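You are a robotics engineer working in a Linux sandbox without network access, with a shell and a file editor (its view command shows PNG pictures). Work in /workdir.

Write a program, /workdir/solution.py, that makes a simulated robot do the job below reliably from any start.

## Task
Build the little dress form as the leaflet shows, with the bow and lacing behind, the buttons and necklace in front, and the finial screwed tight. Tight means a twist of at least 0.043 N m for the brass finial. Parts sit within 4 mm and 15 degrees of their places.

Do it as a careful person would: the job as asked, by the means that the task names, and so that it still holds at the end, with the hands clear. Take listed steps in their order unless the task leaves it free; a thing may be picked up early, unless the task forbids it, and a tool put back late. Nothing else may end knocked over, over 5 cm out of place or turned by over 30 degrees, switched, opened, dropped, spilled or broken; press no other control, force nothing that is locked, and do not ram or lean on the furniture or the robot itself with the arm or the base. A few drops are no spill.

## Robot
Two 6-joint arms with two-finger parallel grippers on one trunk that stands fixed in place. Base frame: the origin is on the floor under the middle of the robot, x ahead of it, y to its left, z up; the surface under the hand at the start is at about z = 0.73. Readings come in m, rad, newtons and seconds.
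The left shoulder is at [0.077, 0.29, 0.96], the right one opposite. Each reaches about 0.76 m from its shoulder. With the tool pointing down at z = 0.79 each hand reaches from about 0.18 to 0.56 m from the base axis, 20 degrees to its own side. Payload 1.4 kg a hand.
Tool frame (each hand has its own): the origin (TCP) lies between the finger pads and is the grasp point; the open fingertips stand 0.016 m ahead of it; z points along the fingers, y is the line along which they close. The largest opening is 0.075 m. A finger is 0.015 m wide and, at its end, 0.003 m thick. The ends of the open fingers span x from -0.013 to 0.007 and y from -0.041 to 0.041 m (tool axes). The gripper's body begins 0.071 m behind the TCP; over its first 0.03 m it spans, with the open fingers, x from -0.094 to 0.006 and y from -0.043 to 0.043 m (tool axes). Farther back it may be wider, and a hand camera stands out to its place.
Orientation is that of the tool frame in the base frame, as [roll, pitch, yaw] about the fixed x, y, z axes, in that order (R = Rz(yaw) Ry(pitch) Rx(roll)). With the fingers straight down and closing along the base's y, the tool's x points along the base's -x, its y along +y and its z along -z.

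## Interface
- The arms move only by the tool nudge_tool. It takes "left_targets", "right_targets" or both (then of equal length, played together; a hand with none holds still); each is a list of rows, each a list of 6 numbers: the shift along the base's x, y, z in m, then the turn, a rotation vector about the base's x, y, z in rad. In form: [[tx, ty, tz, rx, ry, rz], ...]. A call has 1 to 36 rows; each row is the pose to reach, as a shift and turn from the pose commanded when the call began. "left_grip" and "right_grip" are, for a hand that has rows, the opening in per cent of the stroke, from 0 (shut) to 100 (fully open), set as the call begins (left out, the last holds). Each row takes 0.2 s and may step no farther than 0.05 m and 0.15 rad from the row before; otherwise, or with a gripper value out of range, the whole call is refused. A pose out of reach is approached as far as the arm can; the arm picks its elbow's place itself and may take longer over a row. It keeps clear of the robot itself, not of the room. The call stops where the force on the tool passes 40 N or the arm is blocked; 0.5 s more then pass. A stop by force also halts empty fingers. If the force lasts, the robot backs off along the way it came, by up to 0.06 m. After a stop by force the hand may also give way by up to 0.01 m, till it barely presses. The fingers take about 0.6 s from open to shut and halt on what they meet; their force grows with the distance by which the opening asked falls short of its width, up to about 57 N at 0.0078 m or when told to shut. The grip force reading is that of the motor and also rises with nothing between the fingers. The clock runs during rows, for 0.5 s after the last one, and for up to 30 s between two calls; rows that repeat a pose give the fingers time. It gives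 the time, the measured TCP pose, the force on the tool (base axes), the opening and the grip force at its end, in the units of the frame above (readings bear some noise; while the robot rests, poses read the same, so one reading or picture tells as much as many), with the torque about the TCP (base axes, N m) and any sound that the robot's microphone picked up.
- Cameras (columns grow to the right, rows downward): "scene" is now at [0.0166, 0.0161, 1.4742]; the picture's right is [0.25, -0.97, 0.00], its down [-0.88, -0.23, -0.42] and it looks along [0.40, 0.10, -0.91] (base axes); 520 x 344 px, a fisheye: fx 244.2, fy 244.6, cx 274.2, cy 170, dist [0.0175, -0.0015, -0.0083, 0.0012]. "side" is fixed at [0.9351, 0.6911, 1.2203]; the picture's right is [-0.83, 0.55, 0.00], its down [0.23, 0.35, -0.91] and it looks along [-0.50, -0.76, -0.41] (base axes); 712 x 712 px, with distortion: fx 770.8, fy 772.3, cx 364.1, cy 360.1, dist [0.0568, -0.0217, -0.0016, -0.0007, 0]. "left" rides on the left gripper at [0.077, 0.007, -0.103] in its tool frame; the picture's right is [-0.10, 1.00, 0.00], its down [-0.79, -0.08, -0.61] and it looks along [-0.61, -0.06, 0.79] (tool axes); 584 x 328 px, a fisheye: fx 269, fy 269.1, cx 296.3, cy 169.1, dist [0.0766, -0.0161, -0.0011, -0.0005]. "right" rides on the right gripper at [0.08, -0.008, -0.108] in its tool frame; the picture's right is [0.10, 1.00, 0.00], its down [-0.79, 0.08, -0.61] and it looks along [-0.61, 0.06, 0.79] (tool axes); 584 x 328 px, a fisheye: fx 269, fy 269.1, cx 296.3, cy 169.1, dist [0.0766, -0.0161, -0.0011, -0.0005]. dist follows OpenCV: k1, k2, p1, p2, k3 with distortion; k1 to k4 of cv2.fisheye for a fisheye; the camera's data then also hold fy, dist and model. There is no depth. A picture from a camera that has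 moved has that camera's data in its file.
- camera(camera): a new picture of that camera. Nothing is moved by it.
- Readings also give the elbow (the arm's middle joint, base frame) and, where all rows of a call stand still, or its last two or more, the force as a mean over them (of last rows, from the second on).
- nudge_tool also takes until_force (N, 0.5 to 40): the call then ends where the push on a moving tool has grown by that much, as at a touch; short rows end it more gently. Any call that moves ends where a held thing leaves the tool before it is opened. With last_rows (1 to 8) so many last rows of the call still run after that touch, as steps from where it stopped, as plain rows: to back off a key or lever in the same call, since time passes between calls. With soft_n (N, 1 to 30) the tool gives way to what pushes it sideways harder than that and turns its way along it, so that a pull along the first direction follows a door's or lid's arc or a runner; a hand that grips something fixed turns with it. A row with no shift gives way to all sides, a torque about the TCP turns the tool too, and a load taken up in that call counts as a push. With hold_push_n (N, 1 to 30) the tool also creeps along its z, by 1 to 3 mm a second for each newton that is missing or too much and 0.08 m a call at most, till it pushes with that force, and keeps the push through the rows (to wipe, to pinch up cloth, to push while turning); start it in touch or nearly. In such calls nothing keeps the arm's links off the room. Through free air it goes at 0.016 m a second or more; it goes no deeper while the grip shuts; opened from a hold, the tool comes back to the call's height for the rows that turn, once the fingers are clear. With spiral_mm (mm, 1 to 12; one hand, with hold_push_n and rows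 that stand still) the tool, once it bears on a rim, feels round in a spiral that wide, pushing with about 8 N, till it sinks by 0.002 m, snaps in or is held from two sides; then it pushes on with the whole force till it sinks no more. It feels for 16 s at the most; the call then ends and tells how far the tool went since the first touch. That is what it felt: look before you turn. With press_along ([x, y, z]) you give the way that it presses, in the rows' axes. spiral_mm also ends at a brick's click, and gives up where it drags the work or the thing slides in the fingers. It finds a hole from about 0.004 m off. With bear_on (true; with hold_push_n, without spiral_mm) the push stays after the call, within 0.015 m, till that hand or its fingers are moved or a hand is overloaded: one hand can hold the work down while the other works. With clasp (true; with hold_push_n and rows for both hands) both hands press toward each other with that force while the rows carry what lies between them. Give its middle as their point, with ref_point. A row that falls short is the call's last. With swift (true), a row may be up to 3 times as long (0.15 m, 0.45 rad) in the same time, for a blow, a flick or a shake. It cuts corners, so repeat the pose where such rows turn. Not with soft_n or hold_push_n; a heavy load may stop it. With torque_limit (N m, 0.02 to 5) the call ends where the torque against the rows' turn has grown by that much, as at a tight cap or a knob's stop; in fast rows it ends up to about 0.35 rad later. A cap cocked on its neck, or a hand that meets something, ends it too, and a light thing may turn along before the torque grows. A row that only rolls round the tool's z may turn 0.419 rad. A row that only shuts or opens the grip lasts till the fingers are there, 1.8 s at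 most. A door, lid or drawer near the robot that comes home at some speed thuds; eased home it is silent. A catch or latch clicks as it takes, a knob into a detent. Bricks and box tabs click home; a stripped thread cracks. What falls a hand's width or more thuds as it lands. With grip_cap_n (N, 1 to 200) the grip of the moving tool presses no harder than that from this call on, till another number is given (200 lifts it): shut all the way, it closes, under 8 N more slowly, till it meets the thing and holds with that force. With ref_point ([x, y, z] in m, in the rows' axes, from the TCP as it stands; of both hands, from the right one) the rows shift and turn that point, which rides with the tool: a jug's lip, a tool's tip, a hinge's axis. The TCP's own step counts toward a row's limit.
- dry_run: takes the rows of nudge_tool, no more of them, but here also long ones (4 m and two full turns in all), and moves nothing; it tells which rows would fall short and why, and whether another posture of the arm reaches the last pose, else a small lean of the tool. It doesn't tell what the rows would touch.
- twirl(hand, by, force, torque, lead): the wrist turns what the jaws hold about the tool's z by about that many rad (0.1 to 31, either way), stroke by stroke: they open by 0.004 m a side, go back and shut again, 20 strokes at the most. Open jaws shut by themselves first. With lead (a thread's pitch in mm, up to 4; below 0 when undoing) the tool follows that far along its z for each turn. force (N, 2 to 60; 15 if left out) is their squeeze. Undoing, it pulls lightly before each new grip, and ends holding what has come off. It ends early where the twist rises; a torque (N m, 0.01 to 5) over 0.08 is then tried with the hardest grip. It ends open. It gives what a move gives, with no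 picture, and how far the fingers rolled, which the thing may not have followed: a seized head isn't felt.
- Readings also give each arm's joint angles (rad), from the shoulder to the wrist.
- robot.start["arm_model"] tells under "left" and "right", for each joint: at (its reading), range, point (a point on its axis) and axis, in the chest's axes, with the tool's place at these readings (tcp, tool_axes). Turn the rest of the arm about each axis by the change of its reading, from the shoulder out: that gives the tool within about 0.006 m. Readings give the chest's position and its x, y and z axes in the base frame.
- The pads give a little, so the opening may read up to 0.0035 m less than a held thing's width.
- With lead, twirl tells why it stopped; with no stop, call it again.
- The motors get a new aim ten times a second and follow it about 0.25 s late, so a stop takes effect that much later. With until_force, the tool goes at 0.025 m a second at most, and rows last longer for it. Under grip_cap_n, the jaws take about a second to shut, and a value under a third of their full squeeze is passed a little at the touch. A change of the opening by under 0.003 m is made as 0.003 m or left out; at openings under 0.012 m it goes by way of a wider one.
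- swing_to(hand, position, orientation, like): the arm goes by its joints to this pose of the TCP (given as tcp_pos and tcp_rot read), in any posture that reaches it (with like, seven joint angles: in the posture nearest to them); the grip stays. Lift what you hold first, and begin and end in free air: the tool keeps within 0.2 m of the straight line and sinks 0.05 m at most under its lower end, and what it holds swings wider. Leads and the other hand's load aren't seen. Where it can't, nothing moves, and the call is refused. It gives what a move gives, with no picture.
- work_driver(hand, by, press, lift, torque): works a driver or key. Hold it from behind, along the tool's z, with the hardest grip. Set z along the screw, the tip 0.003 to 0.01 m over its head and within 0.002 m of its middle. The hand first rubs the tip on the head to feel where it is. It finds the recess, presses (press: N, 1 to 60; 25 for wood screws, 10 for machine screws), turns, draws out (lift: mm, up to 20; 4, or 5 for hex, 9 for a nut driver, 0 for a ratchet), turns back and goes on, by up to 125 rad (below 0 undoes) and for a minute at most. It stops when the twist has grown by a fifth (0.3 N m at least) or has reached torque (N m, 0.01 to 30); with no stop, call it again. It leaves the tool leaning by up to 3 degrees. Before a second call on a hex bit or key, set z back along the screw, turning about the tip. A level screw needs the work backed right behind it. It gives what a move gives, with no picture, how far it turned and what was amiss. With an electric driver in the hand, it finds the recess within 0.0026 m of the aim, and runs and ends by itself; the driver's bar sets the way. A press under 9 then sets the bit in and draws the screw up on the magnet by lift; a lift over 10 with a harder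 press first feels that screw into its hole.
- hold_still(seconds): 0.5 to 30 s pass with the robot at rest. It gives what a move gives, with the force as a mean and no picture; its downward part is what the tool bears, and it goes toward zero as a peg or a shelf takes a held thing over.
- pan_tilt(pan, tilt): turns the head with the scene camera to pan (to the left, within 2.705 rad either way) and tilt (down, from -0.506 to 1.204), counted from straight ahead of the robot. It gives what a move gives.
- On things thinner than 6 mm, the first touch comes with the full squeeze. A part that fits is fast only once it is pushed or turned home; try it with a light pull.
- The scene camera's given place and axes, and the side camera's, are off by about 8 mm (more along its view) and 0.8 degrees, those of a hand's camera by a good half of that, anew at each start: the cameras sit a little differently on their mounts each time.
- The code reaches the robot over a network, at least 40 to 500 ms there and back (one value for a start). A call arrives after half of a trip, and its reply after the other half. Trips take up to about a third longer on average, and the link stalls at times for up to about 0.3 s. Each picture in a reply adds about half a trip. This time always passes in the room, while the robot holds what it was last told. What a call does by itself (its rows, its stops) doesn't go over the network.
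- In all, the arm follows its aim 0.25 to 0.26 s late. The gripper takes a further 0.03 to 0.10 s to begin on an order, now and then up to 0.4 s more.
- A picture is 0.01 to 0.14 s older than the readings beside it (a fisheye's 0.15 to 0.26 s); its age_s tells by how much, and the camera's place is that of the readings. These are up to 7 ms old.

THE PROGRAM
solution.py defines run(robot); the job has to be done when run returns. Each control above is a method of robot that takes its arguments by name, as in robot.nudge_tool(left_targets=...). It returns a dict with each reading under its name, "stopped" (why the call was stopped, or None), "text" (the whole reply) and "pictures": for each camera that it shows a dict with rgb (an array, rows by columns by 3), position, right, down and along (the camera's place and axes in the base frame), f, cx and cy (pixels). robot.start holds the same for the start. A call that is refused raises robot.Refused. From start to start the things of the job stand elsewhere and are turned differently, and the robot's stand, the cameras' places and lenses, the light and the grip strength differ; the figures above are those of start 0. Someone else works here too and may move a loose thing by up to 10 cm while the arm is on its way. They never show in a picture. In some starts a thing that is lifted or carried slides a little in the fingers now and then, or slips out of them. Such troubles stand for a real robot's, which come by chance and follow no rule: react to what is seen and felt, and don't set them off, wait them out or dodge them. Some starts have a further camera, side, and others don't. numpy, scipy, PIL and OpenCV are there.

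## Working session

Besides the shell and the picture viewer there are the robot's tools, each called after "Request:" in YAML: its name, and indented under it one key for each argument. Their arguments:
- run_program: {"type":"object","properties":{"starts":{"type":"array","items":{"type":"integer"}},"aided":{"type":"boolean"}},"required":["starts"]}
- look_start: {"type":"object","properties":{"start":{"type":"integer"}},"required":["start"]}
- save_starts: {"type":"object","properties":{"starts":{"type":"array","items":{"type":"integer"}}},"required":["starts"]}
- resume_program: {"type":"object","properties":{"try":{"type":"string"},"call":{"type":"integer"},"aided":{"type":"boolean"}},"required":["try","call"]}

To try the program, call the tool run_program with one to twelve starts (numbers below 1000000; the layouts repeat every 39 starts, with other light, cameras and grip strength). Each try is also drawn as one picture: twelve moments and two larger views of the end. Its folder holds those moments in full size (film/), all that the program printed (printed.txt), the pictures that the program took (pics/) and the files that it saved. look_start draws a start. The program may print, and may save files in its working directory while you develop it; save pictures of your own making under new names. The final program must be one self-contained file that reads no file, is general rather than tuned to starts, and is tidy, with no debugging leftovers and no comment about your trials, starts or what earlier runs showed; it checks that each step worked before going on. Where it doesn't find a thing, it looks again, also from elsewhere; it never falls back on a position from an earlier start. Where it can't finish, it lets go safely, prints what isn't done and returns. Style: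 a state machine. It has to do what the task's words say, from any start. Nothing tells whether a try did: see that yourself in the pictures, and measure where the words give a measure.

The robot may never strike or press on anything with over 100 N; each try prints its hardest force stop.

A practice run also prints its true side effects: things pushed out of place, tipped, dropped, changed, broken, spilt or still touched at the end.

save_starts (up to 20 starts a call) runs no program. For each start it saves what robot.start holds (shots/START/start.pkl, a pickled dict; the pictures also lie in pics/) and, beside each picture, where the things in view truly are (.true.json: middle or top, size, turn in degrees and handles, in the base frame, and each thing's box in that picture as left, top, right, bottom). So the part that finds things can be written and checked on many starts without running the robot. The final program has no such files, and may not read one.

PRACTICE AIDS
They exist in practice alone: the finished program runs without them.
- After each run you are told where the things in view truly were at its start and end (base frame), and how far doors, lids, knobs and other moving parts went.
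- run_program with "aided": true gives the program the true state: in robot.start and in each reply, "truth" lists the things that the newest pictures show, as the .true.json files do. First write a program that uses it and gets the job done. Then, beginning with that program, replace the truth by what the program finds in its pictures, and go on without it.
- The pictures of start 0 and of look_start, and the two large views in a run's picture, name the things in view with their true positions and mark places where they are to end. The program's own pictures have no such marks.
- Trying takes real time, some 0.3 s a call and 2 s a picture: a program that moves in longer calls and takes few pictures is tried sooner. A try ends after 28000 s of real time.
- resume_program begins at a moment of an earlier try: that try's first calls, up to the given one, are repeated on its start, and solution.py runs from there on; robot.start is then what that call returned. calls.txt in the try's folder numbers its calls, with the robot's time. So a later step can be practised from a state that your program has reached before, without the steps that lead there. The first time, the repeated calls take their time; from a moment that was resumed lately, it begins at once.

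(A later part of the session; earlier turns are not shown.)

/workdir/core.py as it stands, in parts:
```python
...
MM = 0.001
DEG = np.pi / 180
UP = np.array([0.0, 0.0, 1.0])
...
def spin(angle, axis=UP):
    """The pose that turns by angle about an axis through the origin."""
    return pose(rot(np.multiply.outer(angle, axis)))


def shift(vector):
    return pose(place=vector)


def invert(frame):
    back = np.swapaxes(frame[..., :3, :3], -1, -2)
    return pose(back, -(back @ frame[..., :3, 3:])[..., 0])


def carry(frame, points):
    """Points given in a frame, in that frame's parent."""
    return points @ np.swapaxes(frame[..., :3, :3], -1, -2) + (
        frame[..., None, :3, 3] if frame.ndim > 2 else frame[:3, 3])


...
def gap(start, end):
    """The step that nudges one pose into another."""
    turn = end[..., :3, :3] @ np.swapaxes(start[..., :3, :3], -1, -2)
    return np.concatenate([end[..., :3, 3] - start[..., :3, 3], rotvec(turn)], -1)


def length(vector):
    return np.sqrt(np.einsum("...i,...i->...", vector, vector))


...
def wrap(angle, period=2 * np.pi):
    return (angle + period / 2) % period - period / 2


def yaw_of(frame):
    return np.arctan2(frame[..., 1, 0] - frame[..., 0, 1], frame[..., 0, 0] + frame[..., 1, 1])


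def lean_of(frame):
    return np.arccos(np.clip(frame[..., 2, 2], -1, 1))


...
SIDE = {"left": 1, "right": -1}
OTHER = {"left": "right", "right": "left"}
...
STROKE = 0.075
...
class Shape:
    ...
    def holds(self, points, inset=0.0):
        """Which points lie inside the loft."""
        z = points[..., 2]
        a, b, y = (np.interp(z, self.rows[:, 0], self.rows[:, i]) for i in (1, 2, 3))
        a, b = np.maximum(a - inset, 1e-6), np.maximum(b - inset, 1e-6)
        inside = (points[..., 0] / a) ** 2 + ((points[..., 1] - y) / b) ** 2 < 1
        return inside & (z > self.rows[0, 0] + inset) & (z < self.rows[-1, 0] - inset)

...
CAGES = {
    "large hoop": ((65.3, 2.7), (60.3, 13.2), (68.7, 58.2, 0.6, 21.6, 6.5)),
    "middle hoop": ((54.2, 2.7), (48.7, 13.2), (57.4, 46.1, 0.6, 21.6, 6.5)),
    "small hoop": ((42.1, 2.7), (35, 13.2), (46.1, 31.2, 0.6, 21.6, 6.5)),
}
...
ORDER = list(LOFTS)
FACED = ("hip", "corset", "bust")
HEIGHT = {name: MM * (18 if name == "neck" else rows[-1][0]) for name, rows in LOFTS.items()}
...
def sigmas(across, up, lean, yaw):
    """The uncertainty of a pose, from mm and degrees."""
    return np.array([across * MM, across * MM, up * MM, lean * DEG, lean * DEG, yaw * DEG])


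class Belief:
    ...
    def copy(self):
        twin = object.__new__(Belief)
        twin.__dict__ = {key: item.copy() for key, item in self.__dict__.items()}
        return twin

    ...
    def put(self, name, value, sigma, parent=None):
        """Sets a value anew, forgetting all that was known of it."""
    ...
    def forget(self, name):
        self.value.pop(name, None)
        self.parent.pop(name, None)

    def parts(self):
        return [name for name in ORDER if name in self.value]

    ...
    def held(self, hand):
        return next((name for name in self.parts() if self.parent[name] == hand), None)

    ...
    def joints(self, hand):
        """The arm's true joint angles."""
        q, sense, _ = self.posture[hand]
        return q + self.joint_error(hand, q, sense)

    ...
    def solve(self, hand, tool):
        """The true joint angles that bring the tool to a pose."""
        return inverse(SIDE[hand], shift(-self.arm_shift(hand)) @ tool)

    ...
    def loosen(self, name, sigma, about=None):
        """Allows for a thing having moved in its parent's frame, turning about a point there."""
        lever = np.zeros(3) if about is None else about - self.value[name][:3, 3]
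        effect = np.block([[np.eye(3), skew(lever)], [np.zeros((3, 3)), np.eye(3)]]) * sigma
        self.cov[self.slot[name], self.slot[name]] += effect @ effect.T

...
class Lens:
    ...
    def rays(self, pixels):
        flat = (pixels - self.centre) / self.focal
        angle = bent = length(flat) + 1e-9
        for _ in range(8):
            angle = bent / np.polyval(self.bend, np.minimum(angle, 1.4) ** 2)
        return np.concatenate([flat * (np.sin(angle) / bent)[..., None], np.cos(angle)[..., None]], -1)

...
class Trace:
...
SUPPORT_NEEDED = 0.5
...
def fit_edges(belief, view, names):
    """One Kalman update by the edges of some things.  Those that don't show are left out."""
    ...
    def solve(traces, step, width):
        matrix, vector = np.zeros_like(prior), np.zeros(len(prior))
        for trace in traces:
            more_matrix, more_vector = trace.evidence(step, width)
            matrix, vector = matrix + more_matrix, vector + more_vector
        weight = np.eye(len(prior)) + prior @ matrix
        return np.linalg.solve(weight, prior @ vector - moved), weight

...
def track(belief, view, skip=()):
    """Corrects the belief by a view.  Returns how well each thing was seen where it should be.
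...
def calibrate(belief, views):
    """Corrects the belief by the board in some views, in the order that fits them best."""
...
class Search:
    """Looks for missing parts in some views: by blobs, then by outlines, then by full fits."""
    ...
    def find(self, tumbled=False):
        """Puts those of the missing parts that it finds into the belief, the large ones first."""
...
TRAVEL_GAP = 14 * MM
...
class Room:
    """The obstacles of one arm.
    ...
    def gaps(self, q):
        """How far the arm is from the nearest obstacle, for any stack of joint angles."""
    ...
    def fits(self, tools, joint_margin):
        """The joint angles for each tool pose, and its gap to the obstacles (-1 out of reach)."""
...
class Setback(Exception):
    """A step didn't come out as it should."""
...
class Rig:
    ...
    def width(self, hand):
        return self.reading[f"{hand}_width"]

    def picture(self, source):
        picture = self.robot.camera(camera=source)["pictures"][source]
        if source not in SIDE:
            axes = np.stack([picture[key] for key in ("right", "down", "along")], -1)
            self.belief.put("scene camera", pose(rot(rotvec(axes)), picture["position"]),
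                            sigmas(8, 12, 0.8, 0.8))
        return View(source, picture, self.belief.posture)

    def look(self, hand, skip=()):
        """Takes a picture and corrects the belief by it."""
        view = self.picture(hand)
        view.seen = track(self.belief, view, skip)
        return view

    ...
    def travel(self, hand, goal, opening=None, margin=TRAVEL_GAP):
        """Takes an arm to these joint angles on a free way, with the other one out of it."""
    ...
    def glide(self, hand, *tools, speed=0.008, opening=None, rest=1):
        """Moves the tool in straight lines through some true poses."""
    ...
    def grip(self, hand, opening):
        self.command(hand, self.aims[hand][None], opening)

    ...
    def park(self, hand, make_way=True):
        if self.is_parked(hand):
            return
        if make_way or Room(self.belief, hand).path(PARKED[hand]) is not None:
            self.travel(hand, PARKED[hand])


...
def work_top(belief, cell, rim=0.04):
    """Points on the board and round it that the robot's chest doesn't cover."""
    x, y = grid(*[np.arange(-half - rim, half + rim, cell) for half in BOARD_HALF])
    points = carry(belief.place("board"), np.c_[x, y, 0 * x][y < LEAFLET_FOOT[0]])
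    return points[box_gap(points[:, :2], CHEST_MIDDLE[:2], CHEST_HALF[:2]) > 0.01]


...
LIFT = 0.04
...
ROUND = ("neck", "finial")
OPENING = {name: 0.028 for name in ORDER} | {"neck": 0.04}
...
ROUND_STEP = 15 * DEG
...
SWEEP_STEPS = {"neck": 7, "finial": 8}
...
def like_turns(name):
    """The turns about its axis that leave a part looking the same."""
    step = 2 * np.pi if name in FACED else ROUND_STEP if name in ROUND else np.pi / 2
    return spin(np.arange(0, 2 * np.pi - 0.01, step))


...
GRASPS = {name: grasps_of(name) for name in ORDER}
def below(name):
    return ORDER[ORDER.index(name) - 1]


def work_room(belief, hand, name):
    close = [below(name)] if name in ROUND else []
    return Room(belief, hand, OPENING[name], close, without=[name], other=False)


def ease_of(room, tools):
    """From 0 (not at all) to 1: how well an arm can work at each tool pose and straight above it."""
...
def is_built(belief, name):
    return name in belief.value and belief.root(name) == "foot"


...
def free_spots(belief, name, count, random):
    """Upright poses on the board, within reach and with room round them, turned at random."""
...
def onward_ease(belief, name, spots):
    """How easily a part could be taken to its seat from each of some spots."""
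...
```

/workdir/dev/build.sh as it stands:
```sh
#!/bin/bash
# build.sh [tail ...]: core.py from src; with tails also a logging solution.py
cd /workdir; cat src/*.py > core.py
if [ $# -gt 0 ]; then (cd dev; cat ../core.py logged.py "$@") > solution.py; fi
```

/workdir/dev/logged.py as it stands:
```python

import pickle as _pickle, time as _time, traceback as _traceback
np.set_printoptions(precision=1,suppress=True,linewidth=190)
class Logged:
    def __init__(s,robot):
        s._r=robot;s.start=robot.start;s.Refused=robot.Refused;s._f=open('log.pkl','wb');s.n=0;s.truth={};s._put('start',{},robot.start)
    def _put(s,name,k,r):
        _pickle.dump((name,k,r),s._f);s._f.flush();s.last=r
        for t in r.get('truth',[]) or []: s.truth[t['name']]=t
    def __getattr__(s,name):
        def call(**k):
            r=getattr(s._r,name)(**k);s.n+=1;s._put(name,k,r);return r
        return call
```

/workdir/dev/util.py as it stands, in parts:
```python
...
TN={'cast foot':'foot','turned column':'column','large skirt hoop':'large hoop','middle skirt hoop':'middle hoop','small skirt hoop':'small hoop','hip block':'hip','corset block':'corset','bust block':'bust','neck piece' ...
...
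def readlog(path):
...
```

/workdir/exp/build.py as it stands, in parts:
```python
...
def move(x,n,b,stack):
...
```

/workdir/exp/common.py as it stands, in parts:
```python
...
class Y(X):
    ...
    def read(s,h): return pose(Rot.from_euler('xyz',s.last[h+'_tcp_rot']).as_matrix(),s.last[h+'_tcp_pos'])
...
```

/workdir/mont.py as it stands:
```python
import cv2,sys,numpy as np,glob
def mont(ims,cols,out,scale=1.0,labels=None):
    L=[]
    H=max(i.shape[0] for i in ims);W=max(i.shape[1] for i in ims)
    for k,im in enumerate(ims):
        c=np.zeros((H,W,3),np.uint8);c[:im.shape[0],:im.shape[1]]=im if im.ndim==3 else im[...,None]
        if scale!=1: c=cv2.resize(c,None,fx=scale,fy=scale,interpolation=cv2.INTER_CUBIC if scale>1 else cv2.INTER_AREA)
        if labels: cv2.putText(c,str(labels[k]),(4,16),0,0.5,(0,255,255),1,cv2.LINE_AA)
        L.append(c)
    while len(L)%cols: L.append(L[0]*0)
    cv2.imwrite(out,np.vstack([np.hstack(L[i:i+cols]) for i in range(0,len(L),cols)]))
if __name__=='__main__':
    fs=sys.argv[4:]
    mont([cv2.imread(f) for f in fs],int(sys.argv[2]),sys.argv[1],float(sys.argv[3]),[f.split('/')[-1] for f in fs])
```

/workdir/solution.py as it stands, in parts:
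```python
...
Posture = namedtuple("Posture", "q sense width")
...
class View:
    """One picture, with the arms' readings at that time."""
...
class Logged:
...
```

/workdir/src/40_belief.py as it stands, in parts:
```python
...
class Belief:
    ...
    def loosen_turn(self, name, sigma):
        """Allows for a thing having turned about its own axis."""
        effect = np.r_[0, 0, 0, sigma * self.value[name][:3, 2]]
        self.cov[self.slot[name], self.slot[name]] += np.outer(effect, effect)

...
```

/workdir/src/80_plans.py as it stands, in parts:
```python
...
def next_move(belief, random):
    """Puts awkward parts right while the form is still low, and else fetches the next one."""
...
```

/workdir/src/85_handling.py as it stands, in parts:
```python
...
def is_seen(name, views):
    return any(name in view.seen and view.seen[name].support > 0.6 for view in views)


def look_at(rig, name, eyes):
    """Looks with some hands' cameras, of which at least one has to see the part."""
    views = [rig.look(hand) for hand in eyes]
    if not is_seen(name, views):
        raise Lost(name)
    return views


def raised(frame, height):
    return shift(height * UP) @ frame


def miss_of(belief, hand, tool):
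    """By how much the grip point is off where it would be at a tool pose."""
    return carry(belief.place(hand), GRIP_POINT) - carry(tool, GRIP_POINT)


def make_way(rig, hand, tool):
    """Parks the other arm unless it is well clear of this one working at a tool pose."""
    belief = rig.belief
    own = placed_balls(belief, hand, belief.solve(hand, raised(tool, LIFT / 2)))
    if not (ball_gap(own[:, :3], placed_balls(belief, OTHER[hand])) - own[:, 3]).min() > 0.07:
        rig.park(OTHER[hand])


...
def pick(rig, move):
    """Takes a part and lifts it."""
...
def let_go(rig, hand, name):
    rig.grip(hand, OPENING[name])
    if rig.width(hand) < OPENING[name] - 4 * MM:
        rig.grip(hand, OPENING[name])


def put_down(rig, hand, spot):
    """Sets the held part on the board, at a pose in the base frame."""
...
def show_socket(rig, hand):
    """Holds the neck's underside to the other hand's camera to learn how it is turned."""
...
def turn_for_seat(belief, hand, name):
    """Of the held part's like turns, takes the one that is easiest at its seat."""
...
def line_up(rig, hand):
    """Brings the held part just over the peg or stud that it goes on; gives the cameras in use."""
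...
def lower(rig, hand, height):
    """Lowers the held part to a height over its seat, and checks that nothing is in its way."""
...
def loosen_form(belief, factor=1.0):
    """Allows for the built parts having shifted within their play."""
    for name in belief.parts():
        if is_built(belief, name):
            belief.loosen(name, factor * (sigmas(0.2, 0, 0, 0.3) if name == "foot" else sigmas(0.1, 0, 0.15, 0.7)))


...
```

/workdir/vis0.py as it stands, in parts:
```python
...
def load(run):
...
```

```bash
cd /workdir; cat > src/88_finial.py <<'E'
# ---------------------------------------------------------------------------------------
# Screwing the finial on.  The form is a torsion spring: every square joint turns freely
# through its play and then gives in step with the twist, so its wind-up is the gauge.
# ---------------------------------------------------------------------------------------

PITCH = 1 * MM
JOINTS = ORDER[1:-1]
# The wind-up of one joint: at the end of its play, and under about 0.1 N m.
PLAY, TIGHT = 5.5 * DEG, 9.0 * DEG
CAREFUL_TURN = 35 * DEG
# Ever smaller turns to and fro leave neighbouring joints at opposite ends of their play.
SETTLING_TURNS = PLAY * np.array([14, -10, 6, -2])


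class Sweep:
    """An arc on which a tilted hand goes round the finial; angle 0 is its anticlockwise end."""

    def __init__(self, rig, hand=None):
        """Plans the easiest arc, or the one that begins where this hand holds the finial."""
        self.rig, self.belief, self.eyes = rig, rig.belief, None
        belief, steps = rig.belief, SWEEP_STEPS["finial"]
        self.span = (steps - 1) * ROUND_STEP
        if hand:
            self.hand = hand
            self.grasp = invert(shift(belief.place("finial")[:3, 3])) @ belief.place(hand)
            return
        options = []
        for hand in SIDE:
            grasps = like_turns("finial")[:, None] @ GRASPS["finial"]
            ease = ease_of(work_room(belief, hand, "finial"), self.axis() @ grasps)
            ease = np.min([np.roll(ease, k, 0) for k in range(steps)], 0)
            options.append((ease.max(), hand, grasps.reshape(-1, 4, 4)[ease.argmax()]))
        ease, self.hand, self.grasp = max(options, key=lambda option: option[0])
        if ease == 0:
            raise Setback("the finial is out of reach")

    def axis(self, straight=True):
        """Where the finial would be if the form stood straight, or else where it is."""
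        place = self.belief.place("finial")[:3, 3]
        return shift(np.r_[self.belief.place("foot")[:2, 3], place[2]] if straight else place)

    def tool(self, angle, straight=True):
        return self.axis(straight) @ spin(angle) @ self.grasp

    def arc(self, start, end, straight=True):
        return self.tool(np.linspace(start, end, 2 + int(abs(end - start) / (6 * DEG)))[1:], straight)

    def watch(self):
        """Brings the other hand to where it sees the whole form and is clear of the arc."""
        points = carry(self.belief.place("foot"), np.outer([0.05, 0.14, 0.225], UP))
        clear_of = self.belief.solve(self.hand, self.tool(np.linspace(0, -self.span, 5)))
        if not watch(self.rig, OTHER[self.hand], points,
                     lambda rays: 1 / (1 + ((rays[:, 2] - 0.35) / 0.3) ** 2), clear_of):
            raise Setback("there is no place to watch the form from")

    def come(self, angle):
        """Brings the open hand from anywhere to the finial."""
        rig, hand = self.rig, self.hand
        make_way(rig, hand, self.tool(angle))
        rig.travel(hand, self.belief.solve(hand, raised(self.tool(angle), LIFT)), OPENING["finial"])
        self.watch()
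        for height in (0.016, 0.0):
            look_at(rig, "finial", list(SIDE))
            rig.glide(hand, raised(self.tool(angle, False), height))

    def take(self, angle):
        rig, hand = self.rig, self.hand
        for _ in range(3):
            look_at(rig, "finial", [hand])
            if length(miss_of(self.belief, hand, self.tool(angle, False))) < 1.3 * MM:
                break
            rig.glide(hand, self.tool(angle, False), speed=0.003)
        rig.grip(hand, 0.0)
        if not holds(rig, hand, "finial"):
            raise Setback("the fingers missed the finial")

    def turn(self, *angles):
        """Turns the held finial through some angles, the first being the present one."""
        self.rig.glide(self.hand, *np.concatenate([self.arc(*pair) for pair in zip(angles, angles[1:])]),
                       speed=0.04)
        loosen_form(self.belief, 1.5)
        if not holds(self.rig, self.hand, "finial"):
            raise Setback("the finial slipped out of the fingers")

    def go_back(self, angle):
        self.rig.glide(self.hand, *self.arc(angle, 0.0, False), speed=0.04)

    def leave(self):
        self.rig.glide(self.hand, raised(self.belief.place(self.hand), LIFT))


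def read_twist(rig, hand, guess):
    """How far each joint of the form is turned, found from the foot up; guess is for each."""
    belief = rig.belief
    view = rig.look(hand, skip=ORDER)
    fit_edges(belief, view, ["foot"])
    seen = {}
    for name, turned in zip(JOINTS, np.broadcast_to(guess, len(JOINTS))):
        joint = belief.value[name]
        belief.value[name] = joint @ spin(turned - yaw_of(joint))
        belief.loosen_turn(name, 0.0 if name == "neck" else 3 * DEG)
        seen |= fit_edges(belief, view, [name])
    view.seen = seen | fit_edges(belief, view, ["neck", "finial"])
    if sum(is_seen(name, [view]) for name in CAGES) < 2:
        raise Setback("the hoops can't be made out")
    return np.array([yaw_of(belief.value[name]) for name in JOINTS])


def wind_up(twist):
    """The clockwise turn of one joint, from those between the hoops, which show best."""
    return -np.average(twist[:4], weights=(1, 1, 4, 4))


def start_thread(rig, hand):
    """Sets the held finial on the stud and gives it a first turn."""
    belief = rig.belief
    line_up(rig, hand)
    lower(rig, hand, THREAD_LENGTH - 0.7 * MM)
    sweep = Sweep(rig, hand)
    belief.put("finial", shift((HEIGHT["neck"] + THREAD_LENGTH) * UP), sigmas(0.3, 0.5, 0.5, 0), "neck")
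    sweep.watch()
    return sweep


def thread_left(belief):
    return belief.value["finial"][2, 3] - HEIGHT["neck"]


def stroke(sweep):
    """One clockwise stroke of the held finial, which is then let go; tells if it is tight."""
    rig, belief, eye = sweep.rig, sweep.belief, OTHER[sweep.hand]
    angle, wound = 0.0, PLAY
    careful = thread_left(belief) < 1.8 * MM
    while angle > -sweep.span + 3 * DEG and wound < TIGHT:
        step = min(CAREFUL_TURN, (TIGHT + 0.8 * DEG - wound) * len(JOINTS) * 1.2) if careful else sweep.span
        step = min(step, sweep.span + angle)
        sunk = min(PITCH * step / (2 * np.pi), max(thread_left(belief), 0))
        belief.value["finial"] = raised(belief.value["finial"], -sunk)
        sweep.turn(angle, angle - step)
        angle -= step
        if careful:
            wound = wind_up(read_twist(rig, eye, -wound))
    if wound > PLAY + 0.5 * DEG:
        back = min((wound - PLAY) * len(JOINTS), -angle)
        sweep.turn(angle, angle + back)
        angle += back
    let_go(rig, sweep.hand, "finial")
    belief.loosen("finial", sigmas(0.1, 0.15, 0.2, 0))
    sweep.go_back(angle)
    read_twist(rig, eye, -PLAY)
    return wound >= TIGHT


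def settle(sweep, twist):
    """Takes the twist and the bend out of the form, by its finial."""
    angles = np.r_[0, np.cumsum(SETTLING_TURNS)] - PLAY * len(JOINTS)
    angles = np.r_[twist, angles] if twist > angles[0] + 10 * DEG else angles
    angles = angles - (angles.max() + angles.min() + sweep.span) / 2
    sweep.come(angles[0])
    sweep.take(angles[0])
    sweep.turn(*angles)
    let_go(sweep.rig, sweep.hand, "finial")
    sweep.leave()


def faults_of(belief):
    """What is still amiss with the form, in words."""
    faults, height = [], 0.0
    for name in ORDER[1:]:
        height += HEIGHT[below(name)]
        frame = invert(belief.place("foot")) @ belief.place(name)
        if length(frame[:3, 3] - height * UP) > 2.5 * MM or lean_of(frame) > 5 * DEG:
            faults.append(f"the {name} is out of line")
        if name not in ROUND and abs(yaw_of(frame)) > 10 * DEG:
            faults.append(f"the {name} is turned by {yaw_of(frame) / DEG:.0f} degrees")
    return faults


E
cat > src/90_builder.py <<'E'
# ---------------------------------------------------------------------------------------
# The state machine.
# ---------------------------------------------------------------------------------------

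MOST_SETBACKS, MOST_STEPS = 20, 160


class Builder:
    """Each state takes one step, checks it and returns the next state; None ends the job."""

    def __init__(self, robot):
        self.robot, self.rig = robot, Rig(robot)
        self.belief = self.rig.belief
        self.move = self.sweep = None
        self.last_places = []
        self.tight, self.settlings, self.setbacks = False, 0, 0

    def run(self):
        state = self.find_board
        for _ in range(MOST_STEPS):
            try:
                state = state()
            except Setback as setback:
                print(f"Setback: {setback}.")
                self.setback, self.setbacks = setback, self.setbacks + 1
                state = self.recover if self.setbacks <= MOST_SETBACKS else None
            if state is None:
                break
        self.finish()

    def find_board(self):
        rig, belief = self.rig, self.belief
        for pan, tilt in ((-0.15, 1.0), (0.25, 1.1), (-0.4, 0.85)):
            self.robot.pan_tilt(pan=pan, tilt=tilt)
            if find_board(belief, rig.picture("scene")) or "board" in belief.value:
                for hand in SIDE:
                    rig.park(hand)
                    rig.grip(hand, STROKE)
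                if find_board(belief, rig.picture("scene")):
                    return self.survey
        print("The board can't be found.")
        return None

    def survey(self):
        """Looks over the whole board, which also shows the arms' errors."""
        views = survey(self.rig, work_top(self.belief, 0.03), 10)
        if calibrate(self.belief, views) < SUPPORT_NEEDED:
            return self.find_board
        self.take_in(views)
        return self.decide

    def take_in(self, views):
        belief, had_foot = self.belief, "foot" in self.belief.value
        Search(belief, views).find()
        for view in views:
            track(belief, view)
        if "foot" in belief.value and not had_foot:
            foot = belief.value["foot"]
            belief.value["foot"] = foot @ spin(wrap(yaw_of(foot), np.pi / 2) - yaw_of(foot))

    def search(self):
        """Looks for missing parts where they were last, and then everywhere."""
        if not self.last_places:
            return self.survey
        points = work_top(self.belief, 0.02)
        points = points[length((points - self.last_places.pop())[:, :2]) < 0.13]
        self.take_in(survey(self.rig, points, 4))
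        return self.decide

    def decide(self):
        belief = self.belief
        if len(belief.parts()) < len(ORDER):
            return self.search
        if any(belief.held(hand) for hand in SIDE):
            return self.put_aside
        if is_built(belief, "finial"):
            return self.inspect if self.tight else self.take_finial
        self.move = next_move(belief, self.rig.random)
        if self.move is None:
            raise Setback("no hand can fetch the next part")
        return self.fetch

    def fetch(self):
        pick(self.rig, self.move)
        return self.fit if self.move.spot is None else self.stage

    def stage(self):
        put_down(self.rig, self.move.hand, self.move.spot)
        return self.decide

    def put_aside(self):
        """Frees a hand of a part that can't go on the way it is held."""
        belief = self.belief
        hand = next(hand for hand in SIDE if belief.held(hand))
        name = belief.held(hand)
        spots = free_spots(belief, name, 300, self.rig.random)
        ease = ease_of(work_room(belief, hand, name), spots @ invert(belief.value[name]))
        if not ease.any():
            raise Setback(f"there is no place for the {name}")
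        put_down(self.rig, hand, spots[np.argmax(ease * (0.1 + onward_ease(belief, name, spots)))])
        return self.decide

    def fit(self):
        hand, name = self.move.hand, self.move.name
        if name == "neck":
            show_socket(self.rig, hand)
        if not turn_for_seat(self.belief, hand, name):
            return self.put_aside
        if name == "finial":
            self.sweep = start_thread(self.rig, hand)
            return self.screw
        fit(self.rig, hand)
        return self.decide

    def take_finial(self):
        self.sweep = Sweep(self.rig)
        self.sweep.come(0.0)
        self.sweep.take(0.0)
        return self.screw

    def screw(self):
        self.tight = stroke(self.sweep)
        if self.tight:
            self.sweep.leave()
            return self.inspect
        self.sweep.take(0.0)
        return self.screw

    def inspect(self):
        """Looks whether the form stands straight and untwisted."""
        self.sweep = Sweep(self.rig)
        self.sweep.watch()
        guess = [yaw_of(self.belief.value[name]) for name in JOINTS]
        read_twist(self.rig, OTHER[self.sweep.hand], guess)
        return self.straighten if faults_of(self.belief) and self.settlings < 3 else None

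    def straighten(self):
        belief = self.belief
        self.settlings += 1
        settle(self.sweep, yaw_of(invert(belief.place("foot")) @ belief.place("neck")))
        read_twist(self.rig, OTHER[self.sweep.hand], PLAY * np.array([-1, 1, 1, -1, -1, 1, 1, -1]))
        return self.inspect

    def recover(self):
        """Gets the hands clear after a setback and drops what is no longer known."""
        rig, belief = self.rig, self.belief
        lost = [self.setback.name] if isinstance(self.setback, Lost) else []
        for hand in SIDE:
            name = belief.held(hand)
            if name and not holds(rig, hand, name):
                lost.append(name)
            if (not name or name in lost) and rig.width(hand) < OPENING["foot"] - 4 * MM:
                rig.grip(hand, OPENING["finial"])
            above = raised(belief.place(hand), LIFT)
            room = Room(belief, hand, other=False)
            if room.gaps(belief.joints(hand)) < TRAVEL_GAP and room.fits(above, 0.0)[1] > -1:
                rig.glide(hand, above)
        for name in set(lost):
            self.last_places.append(belief.place(name)[:3, 3])
            for each in ORDER[ORDER.index(name):] if is_built(belief, name) else [name]:
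                if each == name or belief.parent.get(each) in ORDER:
                    belief.forget(each)
        return self.decide

    def finish(self):
        """Takes the hands clear and says what isn't done."""
        belief = self.belief
        for hand in SIDE if "board" in belief.value else ():
            try:
                self.rig.park(hand)
            except Setback as setback:
                print(f"Setback: {setback}.")
        undone = [f"the {name} isn't fitted" for name in ORDER[1:] if not is_built(belief, name)]
        undone = undone or faults_of(belief) + ["the finial isn't tight"] * (not self.tight)
        print("Not done: " + "; ".join(undone) + "." if undone else "The dress form is built.")


def run(robot):
    Builder(robot).run()
E
cat > dev/x_full.py <<'E'
import sys as _sys
_TN={'cast foot':'foot','turned column':'column','large skirt hoop':'large hoop','middle skirt hoop':'middle hoop','small skirt hoop':'small hoop','hip block':'hip','corset block':'corset','bust block':'bust','neck piece':'neck','brass finial':'finial','teal project board':'board'}
_OFF={'hip':-.005,'corset':.0026,'bust':.0033}
_run=run;_D={}
def _note(*a):
    f=_D.setdefault('f',None) or _D.__setitem__('f',open('notes.txt','w')) or _D['f']
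    r=_D['robot'];print(f"[{r.n} t{_D['rig'].reading['t']:.0f} c{_time.process_time():.0f}]",*a,file=f,flush=True)
def _truth_errors(b,r):
    T={_TN[t['name']]:t for t in r.last.get('truth',[]) or [] if t['name'] in _TN};o=[]
    for n in b.parts():
        if n in T and (b.parent[n]!='board' or n==_D.get('name') or n=='foot'):
            t=T[n];F=b.place(n);h=HEIGHT[n]+(0 if n=='finial' else .008 if n=='neck' else .011)
            c=carry(F,np.array([0,-_OFF.get(n,0),h/2]));e=(c-np.array(t['centre']))*1000
            y=wrap(np.degrees(yaw_of(F))-t['yaw'],360 if n in FACED else 90)
            o.append(f"{n[:3]}({e[0]:.1f},{e[1]:.1f},{e[2]:.1f}|{y:.0f}|{lean_of(F)*57.3:.0f}/{t['tilt']})")
    return ' '.join(o[:1]+o[1:][-3:])
def _wrap(owner,name,after=None,before=None):
    f=getattr(owner,name)
    def g(*a,**k):
        if before: before(*a,**k)
        x=f(*a,**k)
        if after: after(x,*a,**k)
        return x
    setattr(owner,name,g)
def _looked(v,rig,hand,skip=()):
    b=rig.belief;want=[n for n in v.seen if n in (hand,'board',_D.get('name')) or (n in ORDER and b.parent[n]!='board')]
    bad=[n for n in v.seen if n not in want and v.seen[n].support<.5 and v.seen[n].points>25]
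    _note('look',hand[0],' '.join(f'{n[:3]}:{v.seen[n].support:.2f}/{v.seen[n].closeness:.2f}/{v.seen[n].points}' for n in want[:2]+want[2:][-3:]+bad),'||',_truth_errors(b,_D['robot']))
    _pickle.dump((_D['robot'].n,hand,b.copy()),_D['bf']);_D['bf'].flush()
def _state(name):
    def before(s):
        m=s.move;extra=''
        if name=='fetch':
            _D['name']=m.name;T=s.belief.place(m.name)@m.turn@m.grasp
            extra=f"{m.name} {m.hand} ease {m.ease:.2f} tilt {np.degrees(np.arctan2(-T[2,0],-T[2,2])):.0f} skew {np.degrees(wrap(yaw_of(m.turn),np.pi/2)):.0f} "+('seat' if m.spot is None else f'spot {m.spot[:2,3]*1000} lean {lean_of(m.spot)*57.3:.0f}')
        if name=='recover': extra=str(s.setback)+' @'+' < '.join(f'{x.name}:{x.lineno}' for x in _traceback.extract_tb(s.setback.__traceback__)[:0:-1])
        _note('STATE',name,extra)
        if name=='decide':
            _pickle.dump({k:v for k,v in s.__dict__.items() if k not in('robot','rig','sweep','setback')}|{'aims':s.rig.aims,'blank':s.rig.blank},open(f"snap_{_D['robot'].n:04d}.pkl",'wb'))
    return before
def _hooks():
    me=_sys.modules[__name__] if __name__ in _sys.modules else None
    G=type('G',(),{'__getattr__':lambda s,k:globals()[k],'__setattr__':lambda s,k,v:globals().__setitem__(k,v)})()
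    _wrap(Rig,'look',_looked)
    _wrap(Rig,'glide',lambda x,rig,hand,*tools,**k:_note('glide',hand[0],'miss',miss_of(rig.belief,hand,tools[-1])*1000,gap(tools[-1],rig.belief.place(hand))[3:]*57.3))
    _wrap(Rig,'travel',lambda x,rig,hand,goal,*a,**k:_note('travel',hand[0],'off',(rig.belief.joints(hand)-goal)*57.3))
    _wrap(Rig,'grip',lambda x,rig,hand,o:_note('grip',hand[0],f'{o*1000:.0f} -> {rig.width(hand)*1000:.1f}'))
    _wrap(G,'read_twist',lambda x,rig,*a:_note('twist',x*57.3,f'wind {wind_up(x)*57.3:.1f} thread {thread_left(rig.belief)*1000:.1f}',[(t['name'][:3],t['yaw']) for t in _D['robot'].last.get('truth',[]) or [] if 'hoop' in t['name'] or 'bust' in t['name'] or 'foot' in t['name'] or 'neck' in t['name']]))
    _wrap(G,'socket_yaw',lambda x,*a:_note('socket',x[0]*57.3,x[1]))
    _wrap(G,'watch',lambda x,*a,**k:_note('watch',x))
    _wrap(G,'calibrate',lambda x,*a,**k:_note('calibrate',x))
    for n in ('find_board','survey','search','decide','fetch','stage','put_aside','fit','take_finial','screw','inspect','straighten','recover','finish'): _wrap(Builder,n,before=_state(n))
def run(robot):
    robot=_D['robot']=Logged(robot);_D['bf']=open('beliefs.pkl','wb');_hooks()
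    builder=Builder(robot);_D['rig']=builder.rig
    try: builder.run()
    except Exception: _traceback.print_exc(file=_sys.stdout)
E
bash dev/build.sh x_full.py; python -c "import ast;ast.parse(open('/workdir/solution.py').read())"; python -m pyflakes core.py 2>&1 | head
```

```text
python3.13: No module named pyflakes
```

Request:
run_program:
  starts: [1]
  aided: true

```text
start 1: the program ran to its end; ended at 50 s after 28 calls; force stops 0; side effects: none; picture: runs/025_start1/film.png
truly, at the start (base frame, m): cast foot middle [0.42, -0.05, 0.752], turned -90.0 degrees; turned column middle [0.337, -0.096, 0.759], turned -5.0 degrees; large skirt hoop middle [0.49, 0.145, 0.755], turned -75.0 degrees; middle skirt hoop middle [0.54, -0.28, 0.755], turned 168.0 degrees; small skirt hoop middle [0.355, 0.1, 0.755], turned -60.0 degrees; hip block middle [0.347, -0.161, 0.758], turned 135.0 degrees; corset block middle [0.532, -0.004, 0.76], turned -115.0 degrees; bust block middle [0.36, 0.275, 0.761], turned 175.0 degrees; neck piece middle [0.538, -0.153, 0.752], turned 31.0 degrees; brass finial middle [0.265, 0.0, 0.739], turned -34.0 degrees; teal project board middle [0.45, -0.05, 0.734], turned -90.0 degrees; dress form leaflet middle [0.72, -0.05, 0.863], turned -90.0 degrees
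truly, at the end (base frame, m): cast foot middle [0.42, -0.05, 0.752], turned -90.0 degrees; turned column middle [0.337, -0.096, 0.759], turned -5.0 degrees; large skirt hoop middle [0.49, 0.145, 0.755], turned -75.0 degrees; middle skirt hoop middle [0.54, -0.28, 0.755], turned 168.0 degrees; small skirt hoop middle [0.355, 0.1, 0.755], turned -60.0 degrees; hip block middle [0.347, -0.161, 0.758], turned 135.0 degrees; corset block middle [0.532, -0.004, 0.76], turned -115.0 degrees; bust block middle [0.36, 0.275, 0.761], turned 175.0 degrees; neck piece middle [0.538, -0.153, 0.752], turned 31.0 degrees; brass finial middle [0.265, 0.0, 0.739], turned -34.0 degrees; teal project board middle [0.45, -0.05, 0.734], turned -90.0 degrees; dress form leaflet middle [0.72, -0.05, 0.863], turned -90.0 degrees
Traceback (most recent call last):
  File "solution.py", line 2444, in run
    try: builder.run()
         ~~~~~~~~~~~^^
  File "solution.py", line 2218, in run
    state = state()
  File "solution.py", line 2408, in g
    if before: before(*a,**k)
               ~~~~~~^^^^^^^^
  File "solution.py", line 2427, in before
    _pickle.dump({k:v for k,v in s.__dict__.items() if k not in('robot','rig','sweep','setback')}|{'aims':s.rig.aims,'blank':s.rig.blank},open(f"snap_{_D['robot'].n:04d}.pkl",'wb'))
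    ~~~~~~~~~~~~^^^^^^^^^^^^^^^^^^^^^^^^^^^^^^^^^^^^^^^^^^^^^^^^^^^^^^^^^^^^^^^^^^^^^^^^^^^^^^^^^^^^^^^^^^^^^^^^^^^^^^^^^^^^^^^^^^^^^^^^^^^^^^^^^^^^^^^^^^^^^^^^^^^^^^^^^^^^^^^^^^^^^
_pickle.PicklingError: Can't pickle <class '<run_path>.Belief'>: import of module '<run_path>' failed
```

```bash
cd /workdir; wc -l src/*.py; python - <<'E'
p='/workdir/dev/x_full.py';s=open(p).read()
s=s.replace("_pickle.dump((_D['robot'].n,hand,b.copy()),_D['bf'])","_pickle.dump((_D['robot'].n,hand,_plain(b)),_D['bf'])")
s=s.replace("""_pickle.dump({k:v for k,v in s.__dict__.items() if k not in('robot','rig','sweep','setback')}|{'aims':s.rig.aims,'blank':s.rig.blank},open""","""_pickle.dump(dict(belief=_plain(s.belief),aims=s.rig.aims,tight=s.tight,last_places=s.last_places,start=_D['start']),open""")
s=s.replace("def _truth_errors","def _plain(b): return dict(b.__dict__,posture={h:tuple(p) for h,p in b.posture.items()})\ndef _truth_errors")
s=s.replace("""    builder=Builder(robot);_D['rig']=builder.rig
""","""    _D['start']=robot.start;snap=_pickle.load(open(_SNAP,'rb')) if _SNAP else None
    if snap: now=robot.start;robot.start=_D['start']=dict(now,pictures=snap['start']['pictures'])
    builder=Builder(robot);_D['rig']=rig=builder.rig
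    if snap:
        robot.start=snap['start'];rig.blank=Rig(robot).blank
        rig.belief.__dict__=dict(snap['belief'],posture={h:Posture(*p) for h,p in snap['belief']['posture'].items()})
        rig.aims=snap['aims'];builder.tight=snap['tight'];builder.last_places=snap['last_places'];builder.find_board=builder.decide
""")
s=s.replace("_run=run;","_SNAP=None\n_run=run;")
open(p,'w').write(s)
p='/workdir/dev/util.py';s=open(p).read()
s+='''def unplain(d):
    b=object.__new__(Belief);b.__dict__=dict(d,posture={h:Posture(*p) for h,p in d['posture'].items()});return b
def looks_of(run):
    """{call number: (belief after the look, view)} of a full run"""
    L=readlog(f'/workdir/runs/{run}/log.pkl');out={}
    for n,hand,d in readlog(f'/workdir/runs/{run}/beliefs.pkl'):
        b=unplain(d);v=View(hand,L[n][2]['pictures'][hand],b.posture);v.truth={TN[t['name']]:t for t in L[n][2].get('truth',[]) or [] if t['name'] in TN};out[n]=(b,v)
    return out
'''
open(p,'w').write(s)
E
cat > dev/resume.sh <<'E'
#!/bin/bash
# resume.sh run snapnumber : builds a solution that goes on from that snapshot; prints the call to resume at
cd /workdir; bash dev/build.sh x_full.py; f=$(printf "/workdir/runs/%s/snap_%04d.pkl" $1 $2); ls $f
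sed -i "s#^_SNAP=None#_SNAP='$f'#" solution.py; grep -n . runs/$1/calls.txt | sed -n "$(($2-3)),$(($2+3))p"
E
bash dev/build.sh x_full.py; cat runs/025_start1/notes.txt | tail -5; head -5 runs/025_start1/calls.txt; tail -2 runs/025_start1/calls.txt
```

```text
   112 src/10_geometry.py
   118 src/20_kinematics.py
   132 src/30_shapes.py
    34 src/32_tables.py
    38 src/34_parts.py
   163 src/40_belief.py
   367 src/50_vision.py
   219 src/55_search.py
   169 src/60_room.py
   135 src/70_rig.py
    83 src/75_views.py
   205 src/80_plans.py
   243 src/85_handling.py
   178 src/88_finial.py
   179 src/90_builder.py
  2375 total
[23 t44 c2] travel r off [-0.1  0.4 -0.4  0.4  0.2 -0.3]
[25 t47 c2] travel r off [-0.  -0.1  0.3 -0.4 -0.   0.1]
[27 t50 c2] travel r off [-0.  -0.5  0.6 -0.2  0.   0.1]
[28 t50 c4] calibrate 0.9515715121354363
[28 t50 c22] STATE decide 
1 1.4 s pan_tilt
2 1.7 s camera
3 5.6 s nudge_tool
4 6.5 s nudge_tool
5 9.7 s nudge_tool
27 49.8 s nudge_tool
28 50.0 s camera
```

Request:
run_program:
  starts: [1]
  aided: true

```text
start 1: the program ran to its end; ended at 464 s after 258 calls; force stops 0; side effects: none; picture: runs/026_start1/film.png
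truly, at the start (base frame, m): cast foot middle [0.42, -0.05, 0.752], turned -90.0 degrees; turned column middle [0.337, -0.096, 0.759], turned -5.0 degrees; large skirt hoop middle [0.49, 0.145, 0.755], turned -75.0 degrees; middle skirt hoop middle [0.54, -0.28, 0.755], turned 168.0 degrees; small skirt hoop middle [0.355, 0.1, 0.755], turned -60.0 degrees; hip block middle [0.347, -0.161, 0.758], turned 135.0 degrees; corset block middle [0.532, -0.004, 0.76], turned -115.0 degrees; bust block middle [0.36, 0.275, 0.761], turned 175.0 degrees; neck piece middle [0.538, -0.153, 0.752], turned 31.0 degrees; brass finial middle [0.265, 0.0, 0.739], turned -34.0 degrees; teal project board middle [0.45, -0.05, 0.734], turned -90.0 degrees; dress form leaflet middle [0.72, -0.05, 0.863], turned -90.0 degrees
truly, at the end (base frame, m): cast foot middle [0.42, -0.05, 0.752], turned -90.0 degrees; turned column middle [0.42, -0.05, 0.775], turned -91.0 degrees; large skirt hoop middle [0.421, -0.05, 0.801], turned 179.0 degrees; middle skirt hoop middle [0.42, -0.05, 0.823], turned 179.0 degrees; small skirt hoop middle [0.421, -0.049, 0.845], turned -91.0 degrees; hip block middle [0.425, -0.05, 0.87], turned -90.0 degrees; corset block middle [0.417, -0.05, 0.9], turned -92.0 degrees; bust block middle [0.358, -0.206, 0.761], turned -146.0 degrees; neck piece middle [0.538, -0.153, 0.752], turned 31.0 degrees; brass finial middle [0.467, -0.229, 0.75], turned 108.0 degrees
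Setback: the bust can't be lined up.
Setback: the right arm stopped: stopped in row 5 (right hand): the held thing left the tool; the commanded pose is now the measured one.
Setback: no hand can fetch the next part.
Setback: no hand can fetch the next part.
Setback: no hand can fetch the next part.
Setback: no hand can fetch the next part.
Setback: no hand can fetch the next part.
Setback: no hand can fetch the next part.
Setback: no hand can fetch the next part.
Setback: no hand can fetch the next part.
Setback: no hand can fetch the next part.
Setback: no hand can fetch the next part.
Setback: no hand can fetch the next part.
Setback: no hand can fetch the next part.
Setback: no hand can fetch the next part.
Setback: no hand can fetch the next part.
Setback: no hand can fetch the next part.
Setback: no hand can fetch the next part.
Setback: no hand can fetch the next part.
Setback: no hand can fetch the next part.
Setback: no hand can fetch the next part.
Not done: the bust isn't fitted; the neck isn't fitted; the finial isn't fitted.
```

```bash
cd /workdir; cut -c1-230 runs/026_start1/notes.txt | sed -n '20,75p'
```

```text
[28 t50 c22] STATE fetch finial right ease 0.16 tilt 29 skew 0 spot [ 478.2 -232.6] lean 20
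[29 t76 c22] travel r off [ 0.1  0.2 -0.5  0.4  0.3  0.7]
[30 t76 c23] look r rig:0.97/0.81/108 boa:0.95/0.86/59 fin:0.74/0.46/74 || foo(10.1,-1.7,0.3|-2|0/0) fin(10.4,-2.7,0.1|0|88/90)
[31 t78 c23] glide r miss [-0.1  0.9  1.1] [0.1 0.1 0.2]
[32 t78 c23] look r rig:0.95/0.82/108 boa:0.90/0.76/56 fin:0.78/0.50/80 || foo(10.0,-1.7,0.3|-2|0/0) fin(10.2,-2.5,-0.0|1|87/90)
[33 t80 c23] glide r miss [ 0.1  1.4 -0.1] [0.2 0.1 0.2]
[34 t80 c23] look r rig:0.90/0.73/108 boa:0.89/0.70/55 fin:0.76/0.45/79 || foo(10.0,-1.7,0.3|-2|0/0) fin(10.0,-2.5,-0.2|0|87/90)
[35 t82 c23] grip r 0 -> 16.8
[36 t83 c23] glide r miss [ 0.6  1.6 -0.4] [ 0.2 -0.1  0.1]
[37 t83 c23] look r boa:0.96/0.88/58 fin:0.80/0.60/41 || foo(10.0,-1.7,0.3|-2|0/0) fin(9.0,-1.6,-0.8|-8|89/90)
[37 t83 c23] STATE stage 
[38 t88 c23] travel r off [ 0.   0.  -0.3  0.  -0.5 -0.3]
[39 t88 c23] look r boa:0.94/0.79/75 fin:0.90/0.70/38 || foo(10.0,-1.7,0.3|-2|0/0) fin(11.2,-2.0,-3.1|-1|20/22)
[40 t90 c23] glide r miss [-0.2 -0.3  0.7] [-0.3 -0.1 -0.2]
[41 t90 c23] look r boa:0.86/0.70/68 fin:0.93/0.73/38 || foo(10.0,-1.8,0.3|-2|0/0) fin(11.1,-1.5,-2.8|-1|20/22)
[42 t92 c23] glide r miss [ 0.3  0.9 -0. ] [ 0.1  0.  -0.2]
[43 t93 c23] grip r 28 -> 27.8
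[44 t95 c23] glide r miss [0.3 0.2 0.1] [ 0.1 -0.2  0. ]
[45 t95 c24] look r rig:0.90/0.61/108 boa:0.94/0.80/76 fin:0.87/0.50/62 || foo(10.0,-1.8,0.3|-2|0/0) fin(11.5,-1.4,-0.1|-0|0/0)
[45 t95 c24] STATE decide 
[45 t95 c24] STATE fetch column left ease 1.00 tilt 30 skew 0 seat
[46 t101 c24] travel r off [-0.   0.2 -0.1 -0.2  0.1 -0.3]
[47 t106 c24] travel l off [-0.1  0.2 -0.6  0.6 -0.2 -0.1]
[48 t106 c24] look l lef:0.98/0.90/107 boa:0.84/0.61/134 col:0.96/0.82/121 || foo(10.3,-1.9,0.4|-2|0/0) col(10.6,-2.1,0.6|2|0/0)
[49 t108 c24] glide l miss [-0.2 -0.1  1. ] [0.2 0.1 0.3]
[50 t108 c25] look l lef:0.98/0.88/107 boa:0.72/0.46/138 col:0.96/0.82/131 || foo(10.3,-1.8,0.4|-2|0/0) col(10.5,-2.0,0.6|2|0/0)
[51 t110 c25] glide l miss [-1.1 -0.1  0.6] [ 0.3  0.1 -0.2]
[52 t110 c25] look l lef:0.97/0.87/107 boa:0.69/0.37/140 col:0.97/0.83/132 || foo(10.3,-1.9,0.5|-2|0/0) col(10.5,-2.1,0.6|2|0/0)
[53 t112 c25] grip l 0 -> 7.9
[54 t113 c25] glide l miss [-0.2  0.4 -2.2] [0.1 0.  0. ]
[55 t113 c25] look l boa:0.85/0.64/134 col:0.98/0.83/110 || foo(10.3,-1.9,0.5|-2|0/0) col(10.8,-2.4,-0.7|1|1/1)
[55 t113 c25] STATE fit 
[56 t118 c25] travel l off [ 0.1 -0.2  0.6 -0.5  0.1  0.1]
[57 t125 c27] travel r off [-0.  -0.8 -0.1  1.7 -0.4  0.4]
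[57 t125 c27] watch True
[58 t125 c27] look l boa:0.85/0.69/103 col:0.96/0.83/109 || foo(10.4,-2.0,0.5|-1|0/0) col(10.8,-1.4,0.0|0|0/1)
[59 t125 c28] look r rig:0.96/0.85/109 boa:0.22/0.04/80 col:0.95/0.67/51 || foo(10.2,-2.0,0.5|-1|0/0) col(10.8,-1.2,0.4|0|0/1)
[60 t128 c28] glide l miss [-0.6  0.5  0.6] [ 0.2  0.  -0.1]
[61 t128 c28] look l boa:0.89/0.74/96 col:0.95/0.75/108 || foo(10.2,-2.1,0.6|-1|0/0) col(9.9,-2.2,-0.2|1|0/1)
[62 t128 c28] look r rig:0.90/0.75/109 boa:0.23/0.04/80 col:0.93/0.74/78 || foo(10.2,-2.1,0.6|-1|0/0) col(11.0,-2.7,-0.2|1|0/1)
[63 t131 c28] glide l miss [-0.1 -0.3  0.9] [ 0.1 -0.2 -0.1]
[64 t132 c28] glide l miss [-0.4 -0.1  1. ] [ 0.1 -0.2 -0.1]
[65 t133 c28] grip l 28 -> 27.9
[66 t136 c28] glide l miss [ 0.1 -0.4 -1. ] [ 0.1  0.1 -0.1]
[67 t136 c28] look l lef:1.00/0.95/107 boa:0.85/0.74/97 col:0.94/0.78/120 || foo(10.1,-2.1,0.6|-1|0/0) col(10.4,-1.7,0.7|0|0/0)
[68 t136 c28] look r rig:0.96/0.84/109 boa:0.22/0.04/78 col:0.94/0.79/81 || foo(10.1,-2.2,0.6|-1|0/0) col(10.5,-2.0,0.2|-0|0/0)
[68 t136 c28] STATE decide 
[68 t136 c29] STATE fetch large hoop left ease 1.00 tilt 30 skew 0 seat
[69 t141 c29] travel l off [ 0.1 -0.1  0.   0.2 -0.1 -0.3]
[70 t141 c29] look l lef:0.97/0.90/106 boa:0.98/0.94/80 lar:0.94/0.77/363 || foo(10.1,-2.1,0.6|-1|0/0) col(10.4,-1.9,0.4|-0|0/0) lar(8.5,-2.1,0.7|0|0/0)
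[71 t144 c29] glide l miss [0.  0.1 0.9] [-0.2  0.1 -0. ]
[72 t144 c29] look l lef:1.00/0.94/106 boa:0.97/0.89/72 lar:0.93/0.77/409 || foo(10.1,-2.1,0.6|-1|0/0) col(10.4,-1.9,0.4|-0|0/0) lar(8.4,-2.1,0.7|0|0/0)
[73 t146 c29] glide l miss [ 0.6 -0.2  1.5] [-0.2  0.  -0. ]
[74 t146 c29] look l lef:0.99/0.93/106 boa:0.98/0.92/65 lar:0.93/0.75/418 || foo(10.1,-2.0,0.6|-1|0/0) col(10.4,-1.9,0.4|-0|0/0) lar(8.4,-2.0,0.7|0|0/0)
[75 t147 c29] grip l 0 -> 7.9
[76 t149 c29] glide l miss [-0.5 -0.2 -1.9] [ 0.   0.1 -0.1]
```

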